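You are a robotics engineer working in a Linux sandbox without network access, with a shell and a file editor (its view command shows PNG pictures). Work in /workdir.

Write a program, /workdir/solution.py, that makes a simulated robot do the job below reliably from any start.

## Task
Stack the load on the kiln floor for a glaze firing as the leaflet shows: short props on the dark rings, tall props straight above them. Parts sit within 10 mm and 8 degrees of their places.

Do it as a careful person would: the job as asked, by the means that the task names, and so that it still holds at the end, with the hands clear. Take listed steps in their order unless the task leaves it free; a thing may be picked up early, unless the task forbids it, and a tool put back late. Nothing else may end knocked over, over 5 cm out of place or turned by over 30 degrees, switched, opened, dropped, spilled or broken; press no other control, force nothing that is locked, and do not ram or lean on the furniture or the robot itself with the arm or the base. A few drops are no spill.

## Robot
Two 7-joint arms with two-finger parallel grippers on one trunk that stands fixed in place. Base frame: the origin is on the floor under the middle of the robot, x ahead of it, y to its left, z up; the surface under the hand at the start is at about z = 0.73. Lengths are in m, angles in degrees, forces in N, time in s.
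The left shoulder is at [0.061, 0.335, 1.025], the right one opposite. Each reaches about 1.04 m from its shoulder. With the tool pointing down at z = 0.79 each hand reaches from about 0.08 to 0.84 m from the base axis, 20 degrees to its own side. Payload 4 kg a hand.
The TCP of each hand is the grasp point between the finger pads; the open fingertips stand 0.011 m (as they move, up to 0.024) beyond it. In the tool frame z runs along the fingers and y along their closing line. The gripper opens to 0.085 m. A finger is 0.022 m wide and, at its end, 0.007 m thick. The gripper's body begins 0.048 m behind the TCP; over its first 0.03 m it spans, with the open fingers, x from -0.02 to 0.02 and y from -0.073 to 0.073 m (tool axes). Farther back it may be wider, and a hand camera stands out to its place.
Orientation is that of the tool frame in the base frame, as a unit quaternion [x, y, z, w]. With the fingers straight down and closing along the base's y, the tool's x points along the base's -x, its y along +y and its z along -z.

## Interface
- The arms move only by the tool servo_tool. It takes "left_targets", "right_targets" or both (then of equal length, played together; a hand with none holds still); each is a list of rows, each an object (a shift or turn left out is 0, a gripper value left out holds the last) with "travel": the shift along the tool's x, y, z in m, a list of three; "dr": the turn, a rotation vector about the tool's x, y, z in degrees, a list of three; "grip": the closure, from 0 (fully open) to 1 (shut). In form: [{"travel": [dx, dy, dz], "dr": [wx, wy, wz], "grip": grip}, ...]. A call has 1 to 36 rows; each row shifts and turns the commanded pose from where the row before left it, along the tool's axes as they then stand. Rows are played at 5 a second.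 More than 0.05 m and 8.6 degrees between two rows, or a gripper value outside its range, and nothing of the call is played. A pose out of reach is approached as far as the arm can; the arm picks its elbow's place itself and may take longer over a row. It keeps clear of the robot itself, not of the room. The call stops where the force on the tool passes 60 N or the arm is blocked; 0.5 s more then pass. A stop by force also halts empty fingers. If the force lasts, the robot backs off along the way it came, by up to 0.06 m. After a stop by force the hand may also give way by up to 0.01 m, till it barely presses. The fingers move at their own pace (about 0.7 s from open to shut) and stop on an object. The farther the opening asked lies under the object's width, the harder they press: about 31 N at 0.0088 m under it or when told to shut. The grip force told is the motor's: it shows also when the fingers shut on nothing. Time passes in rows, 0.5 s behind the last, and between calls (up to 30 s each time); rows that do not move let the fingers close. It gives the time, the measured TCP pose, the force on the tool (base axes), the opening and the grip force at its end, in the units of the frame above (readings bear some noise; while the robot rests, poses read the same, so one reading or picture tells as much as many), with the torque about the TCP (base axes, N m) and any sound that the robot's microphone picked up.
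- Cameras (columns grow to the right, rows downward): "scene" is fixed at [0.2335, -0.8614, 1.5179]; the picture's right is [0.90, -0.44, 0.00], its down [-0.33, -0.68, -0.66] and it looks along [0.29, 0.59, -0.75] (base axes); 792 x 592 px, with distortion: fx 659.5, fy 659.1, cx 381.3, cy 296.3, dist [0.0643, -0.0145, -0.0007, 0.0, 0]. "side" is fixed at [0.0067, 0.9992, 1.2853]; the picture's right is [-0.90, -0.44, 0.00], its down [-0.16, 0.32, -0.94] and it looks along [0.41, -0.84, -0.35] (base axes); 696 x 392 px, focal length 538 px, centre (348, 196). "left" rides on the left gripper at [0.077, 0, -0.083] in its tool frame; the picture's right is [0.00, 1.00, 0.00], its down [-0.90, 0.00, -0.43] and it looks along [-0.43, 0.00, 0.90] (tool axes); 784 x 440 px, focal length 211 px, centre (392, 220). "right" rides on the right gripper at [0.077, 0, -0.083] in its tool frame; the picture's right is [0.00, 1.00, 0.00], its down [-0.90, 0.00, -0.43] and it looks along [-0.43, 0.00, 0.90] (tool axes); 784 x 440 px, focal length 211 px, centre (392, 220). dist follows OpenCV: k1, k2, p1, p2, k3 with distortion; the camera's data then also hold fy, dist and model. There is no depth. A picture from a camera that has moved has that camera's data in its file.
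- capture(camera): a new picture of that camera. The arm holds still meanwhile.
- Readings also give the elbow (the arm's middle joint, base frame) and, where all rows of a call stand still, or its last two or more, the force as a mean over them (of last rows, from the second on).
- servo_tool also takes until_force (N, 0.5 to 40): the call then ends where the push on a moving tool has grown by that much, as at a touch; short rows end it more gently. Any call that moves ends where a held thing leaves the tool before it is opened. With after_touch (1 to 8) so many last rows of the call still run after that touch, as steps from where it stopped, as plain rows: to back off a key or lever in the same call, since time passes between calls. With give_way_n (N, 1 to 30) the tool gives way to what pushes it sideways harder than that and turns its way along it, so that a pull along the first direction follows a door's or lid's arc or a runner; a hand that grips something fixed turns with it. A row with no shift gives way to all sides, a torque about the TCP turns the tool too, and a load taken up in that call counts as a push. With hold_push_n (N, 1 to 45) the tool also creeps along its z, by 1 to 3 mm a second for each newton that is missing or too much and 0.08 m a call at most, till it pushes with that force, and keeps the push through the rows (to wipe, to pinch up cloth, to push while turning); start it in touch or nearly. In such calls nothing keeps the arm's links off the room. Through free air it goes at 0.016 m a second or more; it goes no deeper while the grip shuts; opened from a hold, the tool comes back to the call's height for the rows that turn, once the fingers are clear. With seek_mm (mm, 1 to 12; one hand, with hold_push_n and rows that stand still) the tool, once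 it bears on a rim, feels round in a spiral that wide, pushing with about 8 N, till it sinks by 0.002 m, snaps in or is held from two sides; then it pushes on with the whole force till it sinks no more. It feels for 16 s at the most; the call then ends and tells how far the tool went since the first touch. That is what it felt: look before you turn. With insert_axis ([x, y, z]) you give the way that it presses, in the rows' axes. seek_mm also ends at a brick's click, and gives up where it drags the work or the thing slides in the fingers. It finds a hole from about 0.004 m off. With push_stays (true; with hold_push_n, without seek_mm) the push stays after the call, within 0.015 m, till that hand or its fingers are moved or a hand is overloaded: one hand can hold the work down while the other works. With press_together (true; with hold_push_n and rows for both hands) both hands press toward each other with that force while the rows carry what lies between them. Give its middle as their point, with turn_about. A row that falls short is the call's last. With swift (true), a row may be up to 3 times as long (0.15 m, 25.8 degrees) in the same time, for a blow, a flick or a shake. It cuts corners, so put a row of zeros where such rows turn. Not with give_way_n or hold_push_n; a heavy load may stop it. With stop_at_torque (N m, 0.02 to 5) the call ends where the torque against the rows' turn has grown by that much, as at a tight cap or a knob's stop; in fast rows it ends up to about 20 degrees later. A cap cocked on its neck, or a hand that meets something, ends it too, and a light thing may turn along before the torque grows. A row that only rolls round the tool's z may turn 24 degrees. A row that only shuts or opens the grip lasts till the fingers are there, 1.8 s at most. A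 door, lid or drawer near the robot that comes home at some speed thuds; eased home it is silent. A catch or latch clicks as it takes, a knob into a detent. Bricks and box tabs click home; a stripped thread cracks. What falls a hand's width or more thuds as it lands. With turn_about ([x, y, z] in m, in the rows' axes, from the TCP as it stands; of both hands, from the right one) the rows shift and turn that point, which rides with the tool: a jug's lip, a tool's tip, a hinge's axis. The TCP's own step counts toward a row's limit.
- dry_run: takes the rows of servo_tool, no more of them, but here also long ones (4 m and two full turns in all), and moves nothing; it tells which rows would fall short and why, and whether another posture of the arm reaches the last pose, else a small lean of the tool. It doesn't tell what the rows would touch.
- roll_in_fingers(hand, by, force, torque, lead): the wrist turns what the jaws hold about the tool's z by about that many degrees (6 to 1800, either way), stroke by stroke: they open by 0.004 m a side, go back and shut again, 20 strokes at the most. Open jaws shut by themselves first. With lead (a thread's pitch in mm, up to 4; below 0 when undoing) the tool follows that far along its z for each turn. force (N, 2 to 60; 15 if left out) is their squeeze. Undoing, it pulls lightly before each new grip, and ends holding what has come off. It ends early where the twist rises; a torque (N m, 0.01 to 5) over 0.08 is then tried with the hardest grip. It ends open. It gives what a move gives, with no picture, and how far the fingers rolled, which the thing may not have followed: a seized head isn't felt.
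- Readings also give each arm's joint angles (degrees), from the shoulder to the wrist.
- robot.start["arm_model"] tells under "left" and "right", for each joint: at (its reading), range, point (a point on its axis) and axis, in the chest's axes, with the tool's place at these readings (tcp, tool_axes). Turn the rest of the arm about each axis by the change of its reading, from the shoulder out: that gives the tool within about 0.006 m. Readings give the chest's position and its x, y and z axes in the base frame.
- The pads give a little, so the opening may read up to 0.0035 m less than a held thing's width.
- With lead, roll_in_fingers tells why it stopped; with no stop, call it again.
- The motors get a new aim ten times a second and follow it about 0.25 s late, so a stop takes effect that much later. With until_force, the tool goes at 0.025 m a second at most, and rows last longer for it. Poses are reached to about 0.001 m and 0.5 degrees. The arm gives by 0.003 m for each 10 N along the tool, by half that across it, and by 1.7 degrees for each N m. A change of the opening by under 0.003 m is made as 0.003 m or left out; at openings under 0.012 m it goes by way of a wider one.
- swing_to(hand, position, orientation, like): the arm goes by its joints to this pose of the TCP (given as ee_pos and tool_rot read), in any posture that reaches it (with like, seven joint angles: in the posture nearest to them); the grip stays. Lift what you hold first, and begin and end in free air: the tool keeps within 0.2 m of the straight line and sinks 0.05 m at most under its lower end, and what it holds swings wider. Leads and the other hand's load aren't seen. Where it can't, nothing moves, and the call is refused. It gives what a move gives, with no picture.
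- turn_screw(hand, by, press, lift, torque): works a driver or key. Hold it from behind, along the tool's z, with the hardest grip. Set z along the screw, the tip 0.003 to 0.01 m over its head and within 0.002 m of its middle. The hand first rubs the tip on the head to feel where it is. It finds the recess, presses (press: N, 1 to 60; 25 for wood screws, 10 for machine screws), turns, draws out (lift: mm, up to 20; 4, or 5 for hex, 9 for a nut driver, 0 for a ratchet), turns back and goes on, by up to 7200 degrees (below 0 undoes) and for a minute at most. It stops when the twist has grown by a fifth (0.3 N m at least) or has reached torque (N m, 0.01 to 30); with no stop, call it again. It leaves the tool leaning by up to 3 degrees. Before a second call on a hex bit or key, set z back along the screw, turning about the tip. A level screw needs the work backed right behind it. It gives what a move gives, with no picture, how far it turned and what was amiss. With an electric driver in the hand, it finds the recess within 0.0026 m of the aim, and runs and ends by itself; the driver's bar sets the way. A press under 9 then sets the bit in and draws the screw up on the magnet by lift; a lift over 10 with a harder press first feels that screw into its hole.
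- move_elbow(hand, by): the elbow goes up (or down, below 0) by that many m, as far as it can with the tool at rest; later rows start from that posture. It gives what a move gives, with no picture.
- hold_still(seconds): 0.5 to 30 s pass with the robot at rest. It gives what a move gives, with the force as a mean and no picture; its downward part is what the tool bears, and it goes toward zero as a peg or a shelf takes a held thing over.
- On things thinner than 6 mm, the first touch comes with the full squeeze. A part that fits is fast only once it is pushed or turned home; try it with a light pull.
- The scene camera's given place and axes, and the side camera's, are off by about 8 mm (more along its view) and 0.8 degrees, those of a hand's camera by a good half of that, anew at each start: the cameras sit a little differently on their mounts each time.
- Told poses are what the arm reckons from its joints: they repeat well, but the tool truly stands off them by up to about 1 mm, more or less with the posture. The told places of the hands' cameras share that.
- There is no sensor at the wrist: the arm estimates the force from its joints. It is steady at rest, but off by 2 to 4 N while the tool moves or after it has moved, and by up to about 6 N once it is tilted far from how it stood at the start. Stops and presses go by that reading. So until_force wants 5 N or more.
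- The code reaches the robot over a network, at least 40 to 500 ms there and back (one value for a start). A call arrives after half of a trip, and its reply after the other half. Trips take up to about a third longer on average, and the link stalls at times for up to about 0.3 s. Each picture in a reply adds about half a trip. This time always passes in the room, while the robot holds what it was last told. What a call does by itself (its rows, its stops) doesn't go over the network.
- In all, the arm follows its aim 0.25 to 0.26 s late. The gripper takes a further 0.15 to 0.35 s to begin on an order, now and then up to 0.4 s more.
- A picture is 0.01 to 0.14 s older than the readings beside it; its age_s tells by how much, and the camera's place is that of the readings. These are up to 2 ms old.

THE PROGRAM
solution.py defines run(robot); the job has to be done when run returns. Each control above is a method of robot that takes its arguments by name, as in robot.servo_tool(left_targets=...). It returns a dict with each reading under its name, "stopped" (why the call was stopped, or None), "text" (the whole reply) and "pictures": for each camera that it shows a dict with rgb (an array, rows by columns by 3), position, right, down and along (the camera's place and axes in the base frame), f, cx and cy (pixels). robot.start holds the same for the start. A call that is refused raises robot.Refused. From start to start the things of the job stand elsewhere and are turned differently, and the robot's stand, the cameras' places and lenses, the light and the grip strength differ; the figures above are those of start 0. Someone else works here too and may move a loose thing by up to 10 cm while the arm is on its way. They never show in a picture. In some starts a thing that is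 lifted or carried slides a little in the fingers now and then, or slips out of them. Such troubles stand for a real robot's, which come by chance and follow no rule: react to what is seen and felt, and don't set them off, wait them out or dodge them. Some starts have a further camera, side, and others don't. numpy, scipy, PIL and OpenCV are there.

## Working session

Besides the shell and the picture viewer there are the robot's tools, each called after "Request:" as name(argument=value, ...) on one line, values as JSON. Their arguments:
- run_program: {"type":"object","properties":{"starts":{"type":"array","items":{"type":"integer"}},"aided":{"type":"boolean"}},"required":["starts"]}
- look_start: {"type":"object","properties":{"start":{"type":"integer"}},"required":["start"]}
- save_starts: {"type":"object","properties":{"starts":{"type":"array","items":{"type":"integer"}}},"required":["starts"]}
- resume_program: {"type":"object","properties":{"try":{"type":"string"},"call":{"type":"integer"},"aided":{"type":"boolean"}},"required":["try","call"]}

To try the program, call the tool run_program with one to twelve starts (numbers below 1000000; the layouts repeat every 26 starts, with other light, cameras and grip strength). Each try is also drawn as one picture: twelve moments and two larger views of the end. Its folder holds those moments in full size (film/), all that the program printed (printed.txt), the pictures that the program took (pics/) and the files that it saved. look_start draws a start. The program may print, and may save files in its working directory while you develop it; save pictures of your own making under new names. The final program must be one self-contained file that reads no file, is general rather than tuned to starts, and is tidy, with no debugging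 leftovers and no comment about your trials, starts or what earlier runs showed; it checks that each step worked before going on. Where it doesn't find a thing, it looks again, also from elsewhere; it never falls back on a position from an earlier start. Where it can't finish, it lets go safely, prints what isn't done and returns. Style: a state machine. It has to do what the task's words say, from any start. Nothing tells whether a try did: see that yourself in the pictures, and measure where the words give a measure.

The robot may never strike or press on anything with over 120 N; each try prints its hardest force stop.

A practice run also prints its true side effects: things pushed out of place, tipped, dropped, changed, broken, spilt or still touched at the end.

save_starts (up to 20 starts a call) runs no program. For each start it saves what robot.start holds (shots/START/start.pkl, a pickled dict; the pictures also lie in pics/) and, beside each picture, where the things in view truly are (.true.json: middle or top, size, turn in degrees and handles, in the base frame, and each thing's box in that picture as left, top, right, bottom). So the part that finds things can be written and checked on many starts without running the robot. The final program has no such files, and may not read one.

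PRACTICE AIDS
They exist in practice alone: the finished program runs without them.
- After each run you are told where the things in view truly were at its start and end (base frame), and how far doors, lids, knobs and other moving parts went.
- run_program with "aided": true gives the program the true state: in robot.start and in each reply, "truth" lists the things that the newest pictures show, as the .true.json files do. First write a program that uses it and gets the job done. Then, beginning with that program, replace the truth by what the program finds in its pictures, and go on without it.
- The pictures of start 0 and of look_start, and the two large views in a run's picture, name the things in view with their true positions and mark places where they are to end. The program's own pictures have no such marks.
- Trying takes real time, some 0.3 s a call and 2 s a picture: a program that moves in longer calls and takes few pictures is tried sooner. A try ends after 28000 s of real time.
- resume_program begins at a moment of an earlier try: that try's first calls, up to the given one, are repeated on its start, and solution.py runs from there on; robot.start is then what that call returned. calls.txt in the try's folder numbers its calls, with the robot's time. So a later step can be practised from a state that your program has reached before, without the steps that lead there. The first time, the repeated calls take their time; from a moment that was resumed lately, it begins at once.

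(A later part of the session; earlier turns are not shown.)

```bash
cd /workdir; cat src/60_job.py
```

```text
# ---------------------------------------------------------------------------------------------
# The job
# ---------------------------------------------------------------------------------------------

@dataclass(eq=False)
class Slot:
    """A part's place in the load: the leaflet's step, the spot on the kiln floor as seen from its
    handle, the height of its foot, and the part that it is to be centred on, if any."""
    step: int
    shape: Shape
    spot: tuple
    height: float
    on: Shape = None


LOAD = ([Slot(2, SHORT_PROP, spot, 45) for spot in PROP_SPOTS]
        + [Slot(3, CONE_PACK, FRONT_SPOT, 45), Slot(3, DISH, LEFT_SPOT, 45), Slot(3, DISH, RIGHT_SPOT, 45)]
        + [Slot(4, BATT, (0, 0), 87)]
        + [Slot(5, TALL_PROP, spot, 96) for spot in PROP_SPOTS]
        + [Slot(6, EGG_CUP, FRONT_SPOT, 96), Slot(6, TUMBLER, LEFT_SPOT, 96), Slot(6, TUMBLER, RIGHT_SPOT, 96)]
        + [Slot(7, BATT, (0, 0), 158)]
        + [Slot(8, CUP, FRONT_SPOT, 167), Slot(8, DISC, RIGHT_SPOT, 167), Slot(8, JAR, LEFT_SPOT, 167)]
        + [Slot(9, VASE, RIGHT_SPOT, 177, DISC), Slot(9, LID, LEFT_SPOT, 202, JAR)])

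TOUCH = 8.0
PLAIN_COST = 14.0
DETOUR_COST = 8.0


class State(Enum):
    MAKE_ROOM = auto()
    FIND_KILN = auto()
    SURVEY = auto()
    INSPECT = auto()
    CHOOSE = auto()
    APPROACH = auto()
    GRASP = auto()
    CARRY = auto()
    SET_DOWN = auto()
    CHECK = auto()
    RECOVER = auto()
    FINISH = auto()
    DONE = auto()


class Stuck(Exception):
    """The job can't go on."""


class Job:
    """The state machine. Each state is the method of its name, which returns the next state."""

    def __init__(self, robot):
        self.robot = robot
        self.arms = [Arm(robot, "left"), Arm(robot, "right")]
        self.arm = self.scene = self.planner = self.move = self.slot = None
        self.holding = False
        self.views, self.doubts, self.confirmed = [], [], set()
        self.tries, self.load_checked = Counter(), False

    def run(self):
        state = State.MAKE_ROOM
        while state is not State.DONE:
            try:
                state = getattr(self, state.name.lower())()
            except Halted as why:
                print("Halted in %s: %s" % (state.name, why))
                state = State.RECOVER if state is not State.FINISH else State.DONE
            except Stuck as why:
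                print("Can't go on: %s" % why)
                state = State.FINISH
        undone = [slot for slot in LOAD if not (self.scene and self.part_in(slot, 0.008))]
        print("Not done: " + ", ".join("step %d %s" % (slot.step, slot.shape.name) for slot in undone)
              if undone else "The load is stacked.")

    def count(self, what, most):
        """Counts a try at something and returns how many went before."""
        self.tries[what, self.slot] += 1
        if self.tries[what, self.slot] > most:
            raise Stuck("too many tries at " + what)
        return self.tries[what, self.slot] - 1

    # The load

    def goal(self, slot):
        goal = self.scene.floor.pose @ Pose(np.array([*slot.spot, slot.height]) * MM)
        for thing in self.scene.parts:
            if thing.shape is slot.on and length((thing.pose.p - goal.p) * FLAT) < 0.01:
                goal = goal.shifted((thing.pose.p - goal.p) * FLAT)
        return goal

    def part_in(self, slot, tolerance):
        """The part that sits in a slot, or None. A tolerance of 1 mm also stands for 0.8 degrees."""
        goal, degrees = self.goal(slot), 0.8 * tolerance / MM
        for thing in self.scene.parts:
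            turned = wrap(heading(thing.pose.R[:, 0]) - heading(goal.R[:, 0]), slot.shape.period) if slot.shape.period else 0
            if thing.shape is slot.shape and length(thing.pose.p - goal.p) < tolerance and max(thing.tilt, abs(turned)) < degrees:
                return thing
        return None

    def seated(self, slot):
        """The part in a slot, unless it is still worth setting right."""
        fussy = slot is self.slot and self.tries["moves", slot] < 3
        return self.part_in(slot, 0.004 if fussy else 0.007)

    def on_kiln(self, thing):
        floor = self.scene.floor
        return thing.middle[2] > floor.top and floor.distance((thing.middle * FLAT + floor.middle * UP)[None])[0] < 0.01

    def covered(self, thing):
        return self.on_kiln(thing) and any(other.shape is BATT and other.middle[2] > thing.top for other in self.scene.parts)

    def missing(self):
        return list((Counter(slot.shape for slot in LOAD) - Counter(thing.shape for thing in self.scene.parts)).elements())

    # Moving and looking

    def park(self, arm):
        rest = Pose([0.37, 0.53 * arm.side, 1.1], tool_axes(150 * arm.side))
        if self.planner:
            arm.follow(self.planner.route(arm, arm.aim, rest, hand(FULL_GAP)), FULL_GAP)
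        else:
            arm.go(arm.aim.raised(1.1 - arm.aim.p[2]))
            arm.go(rest, FULL_GAP)
        if arm.cramped():
            arm.swing(rest)

    def use(self, arm):
        """Makes this the working arm, with the other one out of its way."""
        if self.arm and (self.arm is not arm or arm.cramped()):
            self.park(self.arm)
        self.arm = arm
        if self.planner:
            self.planner.working = arm

    def travel(self, goal):
        """Moves the empty hand."""
        if self.planner:
            self.arm.follow(self.planner.route(self.arm, self.arm.aim, goal, hand(FULL_GAP)), FULL_GAP)
        else:
            self.arm.go(goal, FULL_GAP)

    def look(self):
        return View(self.arm, self.robot.capture(camera=self.arm.name)["pictures"][self.arm.name])

    def tour(self, poses):
        """Views from those of these poses that the arm gets to."""
        views = []
        for pose in poses:
            try:
                self.travel(pose)
            except Halted:
                if self.arm.reading["stopped"]:
                    raise
            views.append(self.look())
        return views

    def look_round(self, point):
        """Views of a point from three sides."""
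        def viewpoints(arm):
            found = [self.planner.viewpoint(arm, point, bearing, 0.11) for bearing in (100, 180, 260)]
            return sum(min(cost, 30) for cost, _ in found), arm, [pose for cost, pose in found if cost < 30]
        _, arm, poses = min(map(viewpoints, self.arms), key=lambda choice: choice[0])
        self.use(arm)
        return self.tour(sorted(poses, key=lambda pose: pose.twist_to(arm.aim)))

    def recheck(self, view, focus, without=()):
        """Fits the parts near the one in focus to a new view. Those that aren't there give doubts."""
        for thing in sorted(self.scene.parts, key=lambda other: other is not focus):
            apart = length((thing.middle - focus.middle) * FLAT)
            if thing in without or apart > 0.15 or self.covered(thing) or view.slant(thing.middle) > 50:
                continue
            sighting = fit(thing, [view], self.scene.things(thing), SLIDING)
            if sighting.quality > 0.42 and thing is focus:
                thing.pose = sighting.thing.pose
            elif thing is focus or (sighting.shown > 0.6 and thing not in self.confirmed
                                    and (sighting.quality < 0.3 or length(sighting.thing.middle - thing.middle) > 0.006)):
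                self.doubts.append(thing.middle)

    def review(self, thing, views):
        """Fits a part freely to several close views, also end for end. Forgets it if they don't bear it out."""
        others = self.scene.things(thing)
        sighting = fit(thing, views, others)
        if sighting.shown < 1.2:
            return
        if sighting.quality < (0.35 if self.on_kiln(thing) else 0.55):
            self.scene.parts.remove(thing)
            return
        thing.pose = sighting.thing.pose
        self.scene.settle(thing, views)
        self.confirmed.add(thing)

    def set_right_way_round(self, thing, views):
        if thing.shape.period == 360:
            other = thing.pose.spun(180.0)
        elif thing.tilt > 45 and not (thing.shape.reversible or thing.shape.period):
            other = thing.reversed()
        else:
            return
        best = max((fit(Thing(thing.shape, pose), views, self.scene.things(thing), SLIDING) for pose in (thing.pose, other)),
                   key=lambda sighting: sighting.edges)
        thing.pose = best.thing.pose
        self.scene.settle(thing, views)

    def grips(self):
        """Whether the fingers stand as far apart as the part is wide."""
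        return -0.005 < self.arm.gap - self.move.width < 0.004

    # The states

    def make_room(self):
        for arm in self.arms:
            self.park(arm)
        self.arm = None
        return State.FIND_KILN

    def find_kiln(self):
        """Finds the kiln floor from above, then calibrates both cameras on its edges and rings."""
        attempt = self.count("finding the kiln floor", 6)
        self.use(self.arms[attempt % 2])
        aside = (0.03, 0.15, -0.05)[attempt // 2] * self.arm.side
        view, = self.tour([Pose([0.46, aside, 1.06], tool_axes(180 * self.arm.side, (0, -22, 0)))])
        places = grid(np.array([0.5, 0, 0.739]), (0.2, 0.3), 0.007)
        pale = cv2.blur(colour_match(view.hsv, FLOOR.colour), (61, 61))
        places = places[sample(pale, view.project(places + UP * FLOOR.height)[0]) > 0.8 - 0.15 * attempt]
        if not len(places):
            return State.FIND_KILN
        sighting = best_fit(FLOOR, places, spin(np.arange(0.0, 360, 5)), [view], [], motions((15, 15, 15), (0, 0, 10)))
        if sighting.edges < 0.65:
            return State.FIND_KILN
        self.views, floors = [view], {}
        for arm in sorted(self.arms, key=lambda other: other is not self.arm):
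            self.use(arm)
            self.views += self.tour(calibration_poses(arm, sighting.thing.pose.p + UP * FLOOR.height))
            floors[arm] = Thing(FLOOR, sighting.thing.pose)
            if calibrate(floors[arm], [view for view in self.views if view.arm is arm]) > 0.3:
                arm.mount = np.zeros(6)
                return State.FIND_KILN
        both = Pose.join([floor.pose for floor in floors.values()])
        self.scene = Scene(Thing(FLOOR, Pose(both.p.mean(0), spin(heading(both.R[..., 0].sum(0))))))
        for arm, floor in floors.items():
            arm.offset = self.scene.floor.pose.p - floor.pose.p
            arm.aim = arm.aim.shifted(arm.offset)
        for view in self.views:
            view.mount()
        return State.SURVEY

    def survey(self):
        """Looks over the whole table for the parts that are missing, from new places each time."""
        attempt = self.count("finding " + ", ".join(sorted({shape.name for shape in self.missing()})), 3)
        scene, views, self.views = self.scene, self.views, []
        shift, yaw = ((0, 0, 0), (-0.04, 0.07, 0), (0.03, -0.06, 0.03))[attempt], (180, 130, 220)[attempt]
        for arm in sorted(self.arms, key=lambda other: other is not self.arm):
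            self.use(arm)
            stops = [(0.11, 0.12), (0.11, 0.28), (0.11, 0.44), (-0.06, 0.44), (-0.06, 0.28), (-0.06, 0.12)]
            eyes = scene.floor.pose.p + (np.c_[stops, np.full(6, 0.26)] + shift) * [1, arm.side, 1]
            axes = tool_axes(yaw * arm.side)
            poses = [Pose(eye - axes @ CAMERA_IN_TOOL, axes) for eye in eyes]
            for index, pose in enumerate(poses):
                while scene.room(poses[index], hand(FULL_GAP), scene.things()) < TRAVEL_ROOM:
                    poses[index] = poses[index].raised(0.02)
            views += self.tour(poses)
        if not scene.board and not scene.find_fixtures(views):
            return State.SURVEY
        self.planner = self.planner or Planner(scene, self.arms)
        places = grid(scene.board.pose.p + [0.04, 0, 0], (0.26, 0.62), 0.003)
        for sighting in scene.find(self.missing(), views, places, 0.42 - 0.07 * attempt):
            thing = sighting.thing
            if sighting.quality < 0.6 or thing.tilt > 1 or thing.shape.period == 360:
                self.doubts.append(thing.middle)
        return State.INSPECT

    def inspect(self):
        """Takes a close look where there is a doubt, and searches round about for what is missing."""
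        if not self.doubts:
            return State.SURVEY if self.missing() else State.CHOOSE
        self.count("seeing where the parts are", 30)
        point = min(self.doubts, key=lambda doubt: length(doubt - self.arm.aim.p))
        self.doubts = [doubt for doubt in self.doubts if length(doubt - point) > 0.075]
        views, scene = self.look_round(point), self.scene
        near = [thing for thing in scene.parts if length((thing.middle - point) * FLAT) < 0.11 and not self.covered(thing)]
        for thing in near:
            self.review(thing, views)
        if self.missing():
            found = [sighting.thing for sighting in scene.find(self.missing(), views, grid(point, (0.15, 0.15), 0.003))]
            self.confirmed.update(found)
            near += found
        for thing in near:
            if thing in scene.parts and not any(thing is self.seated(slot) for slot in LOAD):
                self.set_right_way_round(thing, views)
        return State.INSPECT

    def choose(self):
        """Finds the first slot of the load that isn't filled and plans a move toward filling it."""
        slot = next((slot for slot in LOAD if not self.seated(slot)), None)
        if (not slot or slot.shape is BATT) and not self.load_checked:
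            self.load_checked = True
            self.doubts.append(self.scene.floor.pose.p + UP * ((slot or LOAD[-1]).height * MM - 0.02))
            return State.INSPECT
        if not slot:
            return State.FINISH
        if slot is not self.slot:
            self.slot, self.confirmed, self.planner.failures = slot, set(), []
        self.count("plans for the " + slot.shape.name, 25)
        self.move = self.plan(slot)
        self.use(self.move.arm)
        pick, place = self.move.tool(self.move.pick.part), self.move.tool(self.move.place.part)
        over = pick.raised(0.08)
        there = Pose.join([self.planner.route(self.arm, self.arm.aim, over, hand(FULL_GAP)), pick])
        onward = self.planner.route(self.arm, pick, place, self.load_spheres(), [self.move.thing])
        for path, end in ((there, pick), (Pose.join([there, onward]), place)):
            if not self.arm.reaches(path):
                self.planner.failures.append((self.arm, end))
                return State.CHOOSE
        return State.APPROACH

    def plan(self, slot):
        """The move of a part into a slot; or one that first clears the way, or stands the part up elsewhere."""
        planner = self.planner
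        staying = [self.seated(other) for other in LOAD if other.height <= slot.height]
        loose = [thing for thing in self.scene.parts if thing not in staying]
        strays = sorted(filter(self.on_kiln, loose), key=lambda thing: thing.top)
        if len(strays) > 1 or (strays and strays[0].shape is not slot.shape):
            move = planner.aside(strays[-1], planner.picks(strays[-1]))
            if not move:
                raise Stuck("the %s is in the way" % strays[-1].shape.name)
            return move
        goal, options = self.goal(slot), []
        parts = sorted(strays or [thing for thing in loose if thing.shape is slot.shape],
                       key=lambda thing: (thing.tilt > 45, length(thing.middle - goal.p)))
        picks = {}
        for thing in parts:
            picks[thing] = planner.picks(thing)
            move = planner.best_move(picks[thing], [goal])
            if move and move.cost < PLAIN_COST:
                return move
            options.append((move, 0))
        for thing in parts:
            options.append((planner.aside(thing, picks[thing]), DETOUR_COST))
            for other in loose:
                if other is not thing and other.shape is not BATT and length(other.middle - thing.middle) < 0.07:
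                    options.append((planner.aside(other, planner.picks(other)), 2 * DETOUR_COST))
        options = [(move.cost + extra * (1 + self.tries["moves", slot]), move) for move, extra in options if move]
        if not options:
            raise Stuck("no way to get the %s into its place" % slot.shape.name)
        return min(options, key=lambda option: option[0])[1]

    def load_spheres(self):
        return loaded_hand(self.move.width, self.move.thing.shape, self.move.held)

    def approach(self):
        """Comes down over the part in two stages, looking each time whether all is still where it was."""
        arm, move, thing = self.arm, self.move, self.move.thing
        within, planned = thing.pose.inverse() @ move.pick.part, thing.middle
        pick = move.tool(move.pick.part)
        tips = pick.outer(hand_parts(move.pick.opening)[0][:, :3])[:, 2].min()
        close, high = max(thing.top + 0.012 - tips, 0.02), self.scene.board.top + 0.09 - tips
        for stage, height in enumerate([high, close] if high > close + 0.025 else [max(high, close)]):
            over = move.tool(move.pick.part).raised(height)
            if stage == 0:
                arm.follow(self.planner.route(arm, arm.aim, over, hand(move.pick.opening), [thing]), move.pick.opening)
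            else:
                arm.go(over)
            self.recheck(self.look(), thing)
            if self.doubts:
                return State.INSPECT
            move.pick.part = thing.pose @ within
            if length(thing.middle - planned) > 0.006:
                return State.CHOOSE
        return State.GRASP

    def grasp(self):
        """Goes down round the part, looks that it is between the fingers, and closes them."""
        arm, move, thing = self.arm, self.move, self.move.thing
        self.count("moves", 9)
        pick = move.tool(move.pick.part)
        arm.follow(Pose.join([pick.raised(arm.aim.p[2] - pick.p[2]), pick]), until_force=TOUCH)
        sighting = fit(thing, [self.look()], self.scene.things(thing), SLIDING)
        if sighting.quality < 0.3 or length(sighting.thing.middle - thing.middle) > 0.006:
            raise Halted("the %s isn't between the fingers" % thing.shape.name)
        arm.grip(0)
        if not self.grips():
            raise Halted("the fingers didn't close on the %s" % thing.shape.name)
        off = (sighting.thing.middle - Thing(thing.shape, arm.pose @ move.held).middle) @ arm.pose.R
        move.held = move.held.shifted(off * [1, 0, 1])
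        self.holding, self.load_checked = True, False
        return State.CARRY

    def carry(self):
        arm, move = self.arm, self.move
        over = move.tool(move.place.part).raised(0.02)
        arm.follow(self.planner.route(arm, arm.aim, over, self.load_spheres(), [move.thing]))
        if not self.grips():
            raise Halted("the %s has slipped" % move.thing.shape.name)
        return State.SET_DOWN

    def measure_hold(self):
        """Looks whether the part has slid down or turned in the fingers. Returns the view."""
        arm, move, view = self.arm, self.move, self.look()
        expected = Thing(move.thing.shape, arm.pose @ move.held)
        level = spin(heading(arm.pose.R[:, 1]) - 90)
        sighting = fit(expected, [view], [], motions((0, 0.5, 4), (0, 0, 0), level), (8, 5, 3, 2, 1.5))
        turns = turn(np.outer([0, -12, 12, -25, 25, -40, 40], level[:, 1])) @ expected.pose.R
        slips = np.array([level @ [x, 0, z] for x in np.arange(-0.012, 0.013, 0.002) for z in np.arange(-0.024, 0.005, 0.002)])
        poses = Pose(expected.middle - turns @ expected.shape.middle, turns)
        i, j = np.unravel_index(np.argmax(evidence(expected.shape, poses, slips, [view])), (len(turns), len(slips)))
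        turned = max((fit(start, [view], [], motions((3, 0.5, 3), (0, 8, 0), level))
                      for start in (sighting.thing, Thing(expected.shape, poses[i].shifted(slips[j])))),
                     key=lambda other: other.quality)
        if turned.quality > max(sighting.quality + 0.12, 0.45):
            sighting = turned
        if sighting.quality > 0.35 and (length(sighting.thing.middle - expected.middle) > 0.0012 or sighting is turned):
            move.held = arm.pose.inverse() @ sighting.thing.pose
        move.thing.pose = arm.pose @ move.held
        return view

    def set_down(self):
        """Lowers the part till it all but stands, without pressing on the load, and lets go."""
        arm, move, thing = self.arm, self.move, self.move.thing
        view = self.measure_hold()
        for under in self.scene.parts:
            if under.shape is self.slot.on and length(move.place.part.p - self.goal(self.slot).p) < 0.005:
                sighting = fit(under, [view], self.scene.things(under), SLIDING, (3, 2, 1.5))
                if sighting.quality > 0.5 and sighting.shown > 0.3:
                    move.place.part = move.place.part.shifted(sighting.thing.pose.p - under.pose.p)
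                    under.pose = sighting.thing.pose
        place = move.tool(move.place.part)
        if place.twist_to(arm.aim) > 6:
            self.count("setting down the " + thing.shape.name, 5)
            move.place = self.planner.placing(move, move.place.part.raised(-SET_DOWN_GAP))
            if move.place.cost > 2 * PLAIN_COST:
                raise Halted("the %s has turned in the fingers" % thing.shape.name)
            return State.CARRY
        try:
            arm.follow(Pose.join([place.raised(arm.aim.p[2] - place.p[2]), place]), until_force=TOUCH)
        except Halted:
            if not self.grips() or length(arm.pose.p - place.p) > 0.004:
                raise
        arm.grip(move.place.opening)
        self.holding = False
        thing.pose = move.place.part.raised(-SET_DOWN_GAP)
        if thing.shape.reversible and thing.tilt > 120:
            thing.pose = thing.reversed()
        return State.CHECK

    def check(self):
        """Draws the hand up and looks where the part has come to stand."""
        self.arm.go(self.arm.aim.raised(0.07))
        self.confirmed.clear()
        self.recheck(self.look(), self.move.thing)
        return State.INSPECT

    def recover(self):
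        """After a halt: finds another way for a part that is still held, or draws back and looks."""
        self.count("getting past a halt", 10)
        arm, move = self.arm, self.move
        if not self.planner:
            return State.MAKE_ROOM
        self.planner.failures.append((arm, arm.pose))
        if self.holding and self.grips():
            arm.go(arm.aim.raised(0.02))
            self.measure_hold()
            other = self.planner.aside(move.thing, [move])
            if not other:
                raise Stuck("no place to put the %s down" % move.thing.shape.name)
            self.move = other
            return State.CARRY
        self.doubts.append(arm.pose.p * FLAT + UP * (self.scene.ground(arm.pose.p[None], [move.thing] if move else [])[0] + 0.02))
        if self.holding:
            self.holding = False
            self.scene.parts.remove(move.thing)
        if move and arm.gap < move.pick.opening - 0.003:
            arm.grip(move.pick.opening)
        arm.go(arm.aim.raised(0.08))
        return State.INSPECT

    def finish(self):
        """Sets down whatever is still held and takes the hands clear."""
        if self.holding:
            arm, move = self.arm, self.move
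            back = move.tool(move.pick.part)
            arm.follow(self.planner.route(arm, arm.aim, back.raised(0.015), self.load_spheres(), [move.thing]))
            with contextlib.suppress(Halted):
                arm.go(back, until_force=TOUCH)
            arm.grip(move.pick.opening)
            arm.go(arm.aim.raised(0.08))
            move.thing.pose = move.pick.part
        if self.arm:
            self.park(self.arm)
        return State.DONE


def run(robot):
    Job(robot).run()
```

```bash
cd /workdir; cat src/20_shapes.py src/30_vision.py
```

```text
# ---------------------------------------------------------------------------------------------
# Shapes. Each has its origin in the middle of its foot and its z upward.
# ---------------------------------------------------------------------------------------------

def marks(points, tangents, first, second, crease):
    """Points on an edge, with its direction, the normals of its two faces, and how well it shows
    where both faces are in view. A crease of 1 is a mark on the first face, and is seen only with it."""
    return np.concatenate(np.broadcast_arrays(points * MM, tangents, first, second, [crease] * 3), -1).reshape(-1, 5, 3)


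def circle(radius, middle, first, second, crease, count=None):
    """A level circle; its faces' normals are given as (outward, upward)."""
    count = count or max(10, round(1.2 * radius))
    out = spin(np.arange(count) * 360 / count)[..., 0]
    return marks(out * radius + middle, np.cross(UP, out), out * first[0] + UP * first[1],
                 out * second[0] + UP * second[1], crease)


def rim(corners, top, sides, crease, spacing):
    """The edges round a flat face; sides gives the normals of the faces that meet it."""
    found = []
    for a, b, side in zip(corners, np.roll(corners, -1, 0), sides):
        count = max(2, round(length(b - a) / spacing))
        found.append(marks(a + np.outer((np.arange(count) + 0.5) / count, b - a), unit(b - a), top, side, crease))
    return np.concatenate(found)


def rectangle(middle, wide, deep, spacing, crease=1.0, facing=1, outward=1):
    corners = middle + np.array([[-1, -1, 0], [1, -1, 0], [1, 1, 0], [-1, 1, 0]]) * [wide / 2, deep / 2, 0]
    return rim(corners, UP * facing, spin([-90, 0, 90, 180])[..., 0] * outward, crease, spacing)


def cone(middle, radius, top_radius, height):
    """The edges of a blunt three-sided cone, with a corner toward -y."""
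    out = spin([-90, 30, 150])[..., 0]
    foot, runs = middle + radius * out, UP * height - (radius - top_radius) * out
    faces = unit(np.cross(np.roll(foot, -1, 0) - foot, runs))
    along = np.array([[0.1], [0.3], [0.55], [0.85]])
    edges = [marks(foot[i] + along * runs[i], unit(runs[i]), faces[i - 1], faces[i], 0.0) for i in range(3)]
    return np.concatenate(edges + [rim(foot, UP, faces, 0.9, radius / 1.6)])


@dataclass
class Pinch:
    """How a part is held: at a height on its axis, with the fingertips a depth beyond that, and
    across a width in each of some directions (none for a round part)."""
    height: float
    depth: float
    widths: tuple
    directions: tuple = ()


class Shape:
    """What all shapes have. A colour is a hue in degrees, its tolerance, and a range of saturation."""
    period = 0
    reversible = False

    def __init__(self, name, colour, edges, hull, pinch):
        self.name, self.colour, self.edges, self.hull, self.pinch = name, colour, edges, hull * MM, pinch
        self.height = self.hull[:, 2].max()
        self.middle = UP * self.height / 2
        self.radius = length(self.hull - self.middle).max()

    def outline(self, eye):
        """Points, tangents and weights of the edges that show from an eye, in own coordinates."""
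        points, tangents, first, second, crease = np.swapaxes(self.edges, 0, 1)
        sight = unit(eye - points)
        one, other = np.clip(dot(sight, first) / 0.3, 0, 1), np.clip(dot(sight, second) / 0.3, 0, 1)
        weights = np.where(crease[:, 0] == 1, one, ((one > 0) ^ (other > 0)) + np.minimum(one, other) * crease[:, 0])
        weights = weights * np.sqrt(1 - np.minimum(dot(sight, tangents) ** 2, 1))
        return np.broadcast_to(points, one.shape + (3,)), np.broadcast_to(tangents, one.shape + (3,)), weights


class Turned(Shape):
    """A round part, from its outer profile as (radius, height) and the radius of its mouth."""
    CELL, SPAN = 0.25, 100

    def __init__(self, name, colour, profile, mouth, pinch, reversible=False):
        profile = np.array(profile, float)
        closed = np.vstack([[0, 0], profile, [0, profile[-1, 1]]])
        runs = np.diff(closed, axis=0)
        normals = unit(runs[:, ::-1] * [1, -1])
        edges, walls = [], []
        for (r, z), below, above in zip(profile, normals, normals[1:]):
            bend = np.degrees(np.arctan2(below[0] * above[1] - below[1] * above[0], dot(below, above)))
            if bend > 0:
                edges.append(circle(r, UP * z, below, above, 0.5 * (bend > 60)))
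        if mouth:
            edges.append(circle(mouth, UP * profile[-1, 1], (0, 1), (-1, 0), 1.0))
        if mouth and reversible:
            edges.append(circle(mouth, UP * 0, (0, -1), (-1, 0), 1.0))
        for start, run, normal in zip(closed, runs, normals):
            count = round(abs(run[1]) / 5.3)
            walls += [np.r_[(start + run * (i + 0.5) / count) * MM, normal] for i in range(count)]
        hull = np.concatenate([circle(r, UP * z, (0, 1), (0, 1), 0.0, 16)[:, 0] for r, z in profile]) / MM
        super().__init__(name, colour, np.concatenate(edges), hull, pinch)
        self.walls, self.reversible = np.repeat(walls, 2, 0), reversible
        section = np.zeros(np.int32(np.array([2, 1]) * self.SPAN / self.CELL), np.uint8)
        cv2.fillPoly(section, [np.int32((closed + [0, self.SPAN]) / self.CELL)], 1)
        outside, inside = (cv2.distanceTransform(m, cv2.DIST_L2, cv2.DIST_MASK_PRECISE) for m in (1 - section, section))
        self.table = (outside - inside) * self.CELL * MM

    def outline(self, eye):
        r, z, outward, upward = self.walls.T
        cosine = (r - upward * (eye[..., 2] - z) / outward) / np.maximum(length(eye[..., :2]), 1e-9)
        a = np.arctan2(eye[..., 1], eye[..., 0]) + np.arccos(np.clip(cosine, -1, 1)) * (-1) ** np.arange(len(r))
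        out = np.stack([np.cos(a), np.sin(a), 0 * a], -1)
        limbs = (out * r[:, None] + np.outer(z, UP), np.outer(outward, UP) - out * upward[:, None],
                 (np.abs(cosine) < 0.95) * np.sqrt(np.maximum(1 - cosine ** 2, 0)))
        return [np.concatenate(pair, a.ndim - 1) for pair in zip(super().outline(eye), limbs)]

    def distance(self, points):
        """Signed distance from the surface."""
        at = np.stack([points[..., 2] / MM + self.SPAN, length(points[..., :2]) / MM], -1) / self.CELL
        cell = np.clip(at, 0, np.array(self.table.shape) - 1).astype(int)
        return self.table[cell[..., 0], cell[..., 1]] + np.maximum(length(at - cell) - 2, 0) * self.CELL * MM


class Blocks(Shape):
    """A part made of boxes, less some holes, each as (middle, size). It looks the same after a
    turn by its period."""

    def __init__(self, name, colour, boxes, edges, period, holes=(), pinch=None):
        signs = np.array(list(itertools.product((-0.5, 0, 0.5), repeat=3)))
        hull = np.concatenate([middle + signs * size for middle, size in boxes])
        super().__init__(name, colour, np.concatenate(edges), hull, pinch)
        self.boxes, self.holes, self.period = np.array(boxes) * MM, np.array(holes) * MM, period

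    def distance(self, points):
        def box(middle, size):
            beyond = np.abs(points - middle) - size / 2
            return length(np.maximum(beyond, 0)) + np.minimum(beyond.max(-1), 0)
        return np.max([np.min([box(*b) for b in self.boxes], 0)] + [-box(*h) for h in self.holes], 0)


PROP_SPOTS = ((-66, -47), (66, -47), (0, 47))
FRONT_SPOT, LEFT_SPOT, RIGHT_SPOT = (0, -42), (-58, 28), (58, 28)
RINGS = np.concatenate([circle(13, (*spot, 45), (0, 1), (0, 1), 1.0, 20) for spot in PROP_SPOTS])

TABLE = Blocks("table", None, [((0, 0, -20), (4000, 4000, 40))], [rectangle(UP * 0, 4000, 4000, 4000)], 90)
BOARD = Blocks("board", None, [((0, 0, 4.5), (328, 800, 9))], [rectangle(UP * 9, 328, 800, 25)], 180)
LEAFLET = Blocks("leaflet", None, [((0, 0, 6), (300, 420, 12))], [rectangle(UP * 12, 300, 420, 15)], 180)
FLOOR = Blocks("kiln floor", (44, 14, 0.1, 0.55), [((0, 0, 22.5), (220, 180, 45)), ((0, -97, 24), (60, 14, 24))],
               [rectangle(UP * 45, 215, 175, 14), RINGS], 360)
BATT = Blocks("batt", (40, 180, 0.0, 0.4), [((0, 0, 4.5), (170, 130, 9))],
              [rectangle(UP * 9, 170, 130, 12)] + [rectangle((u, 0, 9), 24, 34, 9, outward=-1) for u in (-23, 23)], 180,
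              holes=[((u, 0, 4.5), (24, 34, 90)) for u in (-23, 23)], pinch=Pinch(4.5, 7, (22, 22), (0, 180)))
CONE_PACK = Blocks("cone pack", (17, 4.5, 0.58, 0.85), [((0, 0, 6), (43, 19, 12))] + [((u, 0, 23.5), (1, 1, 23)) for u in (-13, 0, 13)],
                   [rectangle(UP * 11, 42.8, 19.4, 5, 0.3), rectangle(UP * 1.5, 42.8, 19.4, 5, 0.3, facing=-1)]
                   + [cone((u, 0, 12.3), 4.6, 1.6, 22.7) for u in (-13.1, 0, 13.1)],
                   360, pinch=Pinch(8, 5, (44, 44), (0, 180)))
TAN = (33, 5, 0.47, 0.78)
BLUE = (215, 25, 0.09, 0.7)
SHORT_PROP = Turned("short prop", TAN, [(12.8, 0), (12.9, 42)], 4.4, Pinch(28, 14, (26,)), reversible=True)
TALL_PROP = Turned("tall prop", TAN, [(12.8, 0), (12.9, 62)], 4.4, Pinch(44, 14, (26,)), reversible=True)
DISH = Turned("salt dish", (8, 7, 0.33, 0.68), [(16, 0), (20.5, 7), (22, 25.8)], 18.1, Pinch(20, 10, (44,)))
EGG_CUP = Turned("egg cup", (42, 6, 0.6, 0.92), [(16.2, 0), (16, 4.3), (11.5, 10.3), (19.8, 23.4), (20.1, 41.8)], 16, Pinch(35, 10, (40,)))
TUMBLER = Turned("tumbler", (92, 28, 0.2, 0.6), [(16.2, 0), (17.9, 3.6), (20.1, 49.8)], 16, Pinch(40, 14, (39,)))
CUP = Turned("cup", (25, 5, 0.66, 0.95), [(15, 0), (20.8, 8.7), (22.1, 34)], 18, Pinch(28, 14, (44,)))
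DISC = Turned("disc", (22, 5, 0.6, 0.82), [(24, 0), (24.7, 9.9)], 0, Pinch(7, 4, (50,)), reversible=True)
JAR = Turned("jar", BLUE, [(19.2, 0), (23.8, 7.8), (24, 33.2), (20.3, 41.8)], 17.2, Pinch(28, 14, (48,)))
LID = Turned("lid", BLUE, [(13.6, 0), (16, 7), (23, 7), (23.2, 9.5), (7.5, 13.8), (7.6, 27.3)], 0, Pinch(23, 6, (15,)))
VASE = Turned("vase", (315, 32, 0.15, 0.5), [(15, 0), (20.4, 18), (20.4, 23), (11, 47), (12.2, 64)], 8.6, Pinch(58, 11, (24,)))


@dataclass(eq=False)
class Thing:
    shape: Shape
    pose: Pose

    @property
    def middle(self):
        return self.pose.p + self.pose.R @ self.shape.middle

    @property
    def top(self):
        return self.pose.outer(self.shape.hull)[:, 2].max()

    @property
    def tilt(self):
        return angle(self.pose.axis, UP)

    def distance(self, points):
        return self.shape.distance(self.pose.inner(points))

    def reversed(self):
        """Its pose with the other end for its foot."""
        return self.pose @ Pose(2 * self.shape.middle, turn([180, 0, 0]))


def fingertip(gap):
    """How far beyond the TCP the fingertips stand at an opening."""
    return np.sqrt(0.0575 ** 2 - (gap / 2 - 0.0055) ** 2) - 0.033


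def hand_parts(gap):
    """The hand at an opening, as groups of spheres (x, y, z, radius) in the tool frame."""
    def bar(xs, a, b, count):
        return np.array([(x, *q) for x in xs for q in np.linspace(a, b, count)]) * MM
    y, z = gap / MM / 2, fingertip(gap) / MM
    wide, narrow = (-9, -3, 3, 9), (-7, 7)
    finger = [np.vstack([bar(wide, (y + 2, z - 2, 2), (y + 2, z - 36, 2), 7), bar(wide, (y + 5, z - 2, 2), (y + 5, z - 6, 2), 2),
                         bar(wide, (y + 11, z - 10, 2), (y + 11, z - 36, 2), 5)]),
              np.vstack([bar(narrow, (y + 9, z - 44, 8), (y + 25, z - 51, 8), 3), bar(narrow, (y + 32, z - 58, 9), (63, -90, 9), 5)]),
              bar((-12, 0, 12), (y + 8, z - 50, 8), (13, -80, 8), 5)]
    body = [bar((-10, 10), (-20, -65, 17), (20, -65, 17), 3), bar((0,), (-18, -92, 34), (18, -92, 34), 2),
            bar((0,), (0, -125, 50), (0, -320, 56), 7), bar((-42,), (-8, -98, 20), (8, -98, 20), 2),
            bar((58, 83), (0, -99, 26), (0, -99, 26), 1), bar((62,), (-28, -155, 32), (28, -155, 32), 3)]
    return finger + [part * [1, -1, 1, 1] for part in finger] + body


# ---------------------------------------------------------------------------------------------
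# Seeing
# ---------------------------------------------------------------------------------------------

def sample(image, pixels, method=cv2.INTER_LINEAR):
    """The image at these pixels; zero outside it."""
    flat = np.clip(pixels, -9, 9999).reshape(-1, 2).astype(np.float32)
    rows = np.resize(flat, (len(flat) // 256 + 1, 256, 2))
    return cv2.remap(image, rows, None, method).reshape((-1,) + image.shape[2:])[:len(flat)].reshape(
        pixels.shape[:-1] + image.shape[2:])


def doubled(v):
    """Cosine and sine of twice a direction's angle, so that opposite directions are the same."""
    x, y = v[..., 0], v[..., 1]
    return np.stack([x * x - y * y, 2 * x * y], -1) / np.maximum(x * x + y * y, 1e-18)[..., None]


def colour_match(hsv, colour):
    """From 0 to 1."""
    hue, tolerance, least, most = colour
    off = np.abs(wrap(hsv[..., 0] - hue)) / tolerance
    return np.clip(np.minimum(2.5 - 1.5 * off, 1 + np.minimum(hsv[..., 1] - least, most - hsv[..., 1]) / 0.06), 0, 1)


class View:
    """A picture from a hand's camera, with its edges and colours worked out."""

    def __init__(self, arm, picture):
        self.arm, self.tool, self.gap = arm, arm.pose, arm.gap
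        axes = np.transpose([picture["right"], picture["down"], picture["along"]])
        self.told = Pose(picture["position"], Rotation.from_matrix(axes).as_matrix())
        self.f, self.centre = picture["f"], np.array([picture["cx"], picture["cy"]]) - 0.5
        image = cv2.GaussianBlur(picture["rgb"].astype(np.float32), (0, 0), 0.8)
        self.grey = image.mean(-1)
        self.hsv = cv2.cvtColor(cv2.GaussianBlur(image, (0, 0), 1.0), cv2.COLOR_RGB2HSV)[..., :2].copy()
        light = cv2.GaussianBlur(self.grey, (0, 0), 3)[..., None] + 30
        gx, gy = (cv2.Sobel(image, -1, *order, scale=1 / 8) / light for order in ((1, 0), (0, 1)))
        power = dot(gx, gx) + dot(gy, gy)
        self.faint = max(0.012, 2 * float(np.sqrt(np.median(power))))
        self.tensor = np.dstack([dot(gx, gx) - dot(gy, gy), 2 * dot(gx, gy)])
        field = cv2.GaussianBlur(self.tensor / (power[..., None] + (1.5 * self.faint) ** 2), (0, 0), 1.0)
        self.busy = cv2.blur(length(field), (51, 51)) - length(cv2.blur(field, (51, 51)))
        self.mount()
        self.open = self.past_fingers()
        self.field = np.dstack([field * self.open[..., None], self.open])

    def mount(self):
        """Takes over the arm's calibration."""
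        self.camera = self.told.shifted(self.arm.offset) @ Pose(self.arm.mount[:3], turn(self.arm.mount[3:]))

    def past_fingers(self):
        """A mask of the pixels that the fingers leave open."""
        mask = np.ones(self.grey.shape, np.uint8)
        round_about = spin(np.arange(0, 360, 45))[:, :2, 0]
        for spheres in hand_parts(self.gap)[:7]:
            pixels, depth = self.project(self.tool.outer(spheres[:, :3]))
            ring = pixels[:, None] + round_about * (self.f * spheres[:, 3] / depth + 2)[:, None, None]
            cv2.fillConvexPoly(mask, cv2.convexHull(np.int32(ring.reshape(-1, 2))), 0)
        mask[[0, 1, -2, -1]] = mask[:, [0, 1, -2, -1]] = 0
        return mask

    def project(self, points):
        local = self.camera.inner(points.reshape(-1, 3)).reshape(points.shape)
        depth = np.maximum(local[..., 2], 0.005)
        return local[..., :2] / depth[..., None] * self.f + self.centre, depth

    def slant(self, point):
        return angle(point - self.camera.p, self.camera.axis)

    def sees(self, points):
        return sample(self.open, self.project(points)[0], cv2.INTER_NEAREST) > 0

    def across(self, points, tangents, steps):
        """Pixels at these steps across each edge, and how fast a shift of its point moves it that way."""
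        pixels, depth = self.project(points)
        side = unit(np.cross(points - self.camera.p, tangents))
        normal = (side @ self.camera.R)[:, :2]
        gain = side * (self.f / depth / np.maximum(length(normal), 0.1))[:, None]
        return pixels[:, None] + steps[:, None] * unit(normal)[:, None], normal, gain

    def edges(self, points, tangents, width, dark_lines=False):
        """For each point: its gain, the pixels to the likeliest edge within a width, and how sure that is."""
        steps = np.arange(-width - 1, width + 1.1, 0.5)
        pixels, normal, gain = self.across(points, tangents, steps)
        if dark_lines:
            apart = 2 * unit(normal)[:, None]
            a, b, c = (sample(self.grey, pixels + k * apart, cv2.INTER_CUBIC) for k in (-1, 0, 1))
            response = np.maximum((a + c) / 2 - b, 0) / (b + 30) / 2
        else:
            response = np.sqrt(np.maximum(dot(sample(self.tensor, pixels, cv2.INTER_CUBIC), doubled(normal)[:, None]), 0))
        before, here, after = response[:, :-2], response[:, 1:-1], response[:, 2:]
        sure = (here >= before) * (here > after) * here ** 2 / (here ** 2 + self.faint ** 2)
        best = np.arange(len(here)), np.argmax(sure * here ** 0.3 * np.exp(-0.5 * (steps[1:-1] / width) ** 2), 1)
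        bend = np.maximum(2 * here - before - after, 1e-9)[best]
        return gain, steps[1:-1][best[1]] + 0.25 * np.clip((after - before)[best] / bend, -1, 1), sure[best]

    def unhidden(self, points, things):
        """Whether the camera sees these points past the fingers and these things."""
        seen, ray = self.sees(points), unit(self.camera.p - points)
        middle, sight = points.mean(0), unit(ray.mean(0))
        reach = length(points - middle).max()
        near = [t for t in things if length(np.cross(t.middle - middle, sight)) < t.shape.radius + reach]
        far = np.full(len(points), 0.002)
        for step in np.linspace(0.0015, 0.008, 12) if near else ():
            free = np.min([t.distance(points + ray * far[:, None]) for t in near], 0)
            seen &= (free > -0.0006) | (far > length(self.camera.p - points))
            far += np.maximum(free, step)
        return seen

    def outline(self, thing, others):
        """The points, tangents and weights of a thing's edges that are in sight, and their share of all."""
        points, tangents, weights = thing.shape.outline(thing.pose.inner(self.camera.p[None]))
        points, tangents, weights = points[weights > 0], tangents[weights > 0], weights[weights > 0]
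        seen = self.unhidden(thing.pose.outer(points), [thing] + others) if len(points) else weights > 0
        return points[seen], tangents[seen], weights[seen], weights[seen].sum() / max(weights.sum(), 1)

    def evidence(self, shape, poses, shifts):
        """For each pose and small shift of it: how much of the outline lies on edges, and how much is in view."""
        points, tangents, weights = shape.outline(poses.inner(self.camera.p[None]))
        keep = np.arange(len(poses))[:, None], np.argsort(-weights, 1)[:, :(weights > 0).sum(1).max()]
        local = self.camera.inverse() @ poses
        points, tangents = local.outer(points[keep]), tangents[keep] @ np.swapaxes(local.R, -1, -2)
        wanted = np.float32(np.dstack([doubled(np.cross(points, tangents)), points[..., 0] * 0]) * weights[keep][..., None])
        x, y, z = (np.float32(points[:, None, :, i]) + np.float32(shifts @ self.camera.R[:, i, None]) for i in range(3))
        zoom = np.float32(self.f) / np.maximum(z, 0.005)
        columns, rows = ((a * zoom + np.float32(c)).reshape(-1, a.shape[-1]) for a, c in zip((x, y), self.centre))
        found = cv2.remap(self.field, columns, rows, cv2.INTER_LINEAR).reshape(x.shape + (3,))
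        return np.einsum("pski,pki->ps", found, wanted, optimize=True), np.einsum("psk,pk->ps", found[..., 2], weights[keep])


@dataclass
class Sighting:
    """A thing as fitted to pictures: how well edges and colour bear it out, and how many whole
    outlines' worth of it was in sight."""
    thing: Thing
    edges: float
    colour: float
    shown: float

    @property
    def quality(self):
        return self.edges * min(1.0, 0.4 + self.colour)


def motions(shift, tilt, axes=np.eye(3)):
    """How far a fit may move a thing: rows of a shift in mm and a turn in degrees, on these axes."""
    return np.kron(np.eye(2), axes.T) * np.r_[np.multiply(shift, MM), tilt][:, None]


FREE = motions((15, 15, 8), (20, 20, 20))
SLIDING = motions((15, 15, 0), (0, 0, 15))


def fit(thing, views, others, loose=FREE, widths=(5, 3, 2, 1.5)):
    """Moves a thing, as far as it is loose, till its outline lies on the edges in the views."""
    shape, middle, moved, now = thing.shape, thing.middle, np.zeros(len(loose)), thing
    if not shape.period:
        loose = np.c_[loose[:, :3], loose[:, 3:] - np.outer(loose[:, 3:] @ thing.pose.axis, thing.pose.axis)]
    for index, width in enumerate(widths):
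        if index % 2 == 0:
            outlines = [(view, *view.outline(now, others)) for view in views]
            outlines = [o for o in outlines if o[4] > 0.15]
        if not outlines:
            return Sighting(thing, 0.0, 0.0, 0.0)
        slopes, offs, trust = [], [], []
        for view, points, tangents, weights, _ in outlines:
            points = now.pose.outer(points)
            gain, off, sure = view.edges(points, tangents @ now.pose.R.T, width)
            slopes.append(np.c_[gain, np.radians(np.cross(points - now.middle, gain))] @ loose.T)
            offs.append(off)
            trust.append(sure * weights)
        slopes, offs, trust = map(np.concatenate, (slopes, offs, trust))
        step = np.zeros(len(loose))
        for scale in np.linspace(width, max(width / 3, 0.6), 4):
            weighted = slopes.T * (trust / (1 + ((offs - slopes @ step) / scale) ** 2)) / max(1.0, width / 2) ** 2
            step = np.linalg.solve(weighted @ slopes + np.eye(len(loose)), weighted @ offs - moved)
        moved += step
        shift, twist = np.split(moved @ loose, 2)
        R = turn(twist) @ thing.pose.R
        now = Thing(shape, Pose(middle + shift - R @ shape.middle, R))
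    total = sum(o[3].sum() for o in outlines)
    edges = dot(trust, np.exp(-0.5 * (offs - slopes @ step) ** 2)) / (total + 3)
    colour = 1.0
    if shape.colour:
        inside = [sample(view.hsv, view.project(now.pose.outer(0.8 * points + 0.2 * shape.middle))[0], cv2.INTER_NEAREST)
                  for view, points, *_ in outlines]
        colour = colour_match(np.concatenate(inside), shape.colour).mean()
    return Sighting(now, edges, colour, sum(o[4] for o in outlines))


def evidence(shape, poses, shifts, views):
    """How well the outline lies on the edges in these views, for each pose (rows) and shift (columns)."""
    scores = []
    for some in np.array_split(shifts, len(shifts) // 150 + 1):
        found, shown = np.sum([view.evidence(shape, poses, some) for view in views], 0)
        scores.append(found / (shown + 10))
    return np.hstack(scores)


def grid(middle, reach, step):
    """Level points round a middle, as far as a reach in x and y."""
    x, y = np.meshgrid(*(np.arange(-far, far + step / 2, step) for far in reach))
    return middle + np.c_[x.ravel(), y.ravel(), 0 * x.ravel()]


def best_fit(shape, places, turns, views, others, loose=FREE):
    """Searches all of these places and turns for a single thing."""
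    scores = evidence(shape, Pose(places.mean(0), turns), places - places.mean(0), views)
    best = np.unravel_index(np.argsort(-scores.ravel())[:8], scores.shape)
    return max((fit(Thing(shape, Pose(places[j], turns[i])), views, others, loose, (8, 5, 3, 2, 1.5)) for i, j in zip(*best)),
               key=lambda sighting: sighting.quality)


def calibrate(floor, views):
    """Finds the floor and a camera's place on its mount together. Returns the misfit in pixels."""
    arm, prior = views[0].arm, np.array([0.05, 0.05, 0.05, 20] + [0.008] * 3 + [0.8] * 3) ** -2.0
    for width in (20, 14, 10, 7, 6, 4, 3, 2, 2):
        edges = RINGS if width < 7 else FLOOR.edges
        points, tangents = floor.pose.outer(edges[:, 0]), edges[:, 1] @ floor.pose.R.T
        slopes, offs, trust = [], [], []
        for view in views:
            gain, off, sure = view.edges(points, tangents, width, dark_lines=width < 7)
            slopes.append(np.c_[gain, np.radians(np.cross(points - floor.pose.p, gain))[:, 2],
                                -gain @ view.told.R, -np.radians(np.cross(points - view.camera.p, gain)) @ view.told.R])
            offs.append(off)
            trust.append(sure * view.sees(points))
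        slopes, offs, trust = map(np.concatenate, (slopes, offs, trust))
        step = np.zeros(len(prior))
        for scale in np.linspace(width, max(width / 4, 0.4), 5):
            weighted = slopes.T * (trust / (1 + ((offs - slopes @ step) / scale) ** 2)) / width ** 2
            step = np.linalg.solve(weighted @ slopes + np.diag(prior), weighted @ offs - prior * np.r_[np.zeros(4), arm.mount])
        floor.pose = Pose(floor.pose.p + step[:3], spin(step[3]) @ floor.pose.R)
        arm.mount = arm.mount + step[4:]
        for view in views:
            view.mount()
    return np.median(np.abs(offs)[trust > 0]) if trust.any() else np.inf
```

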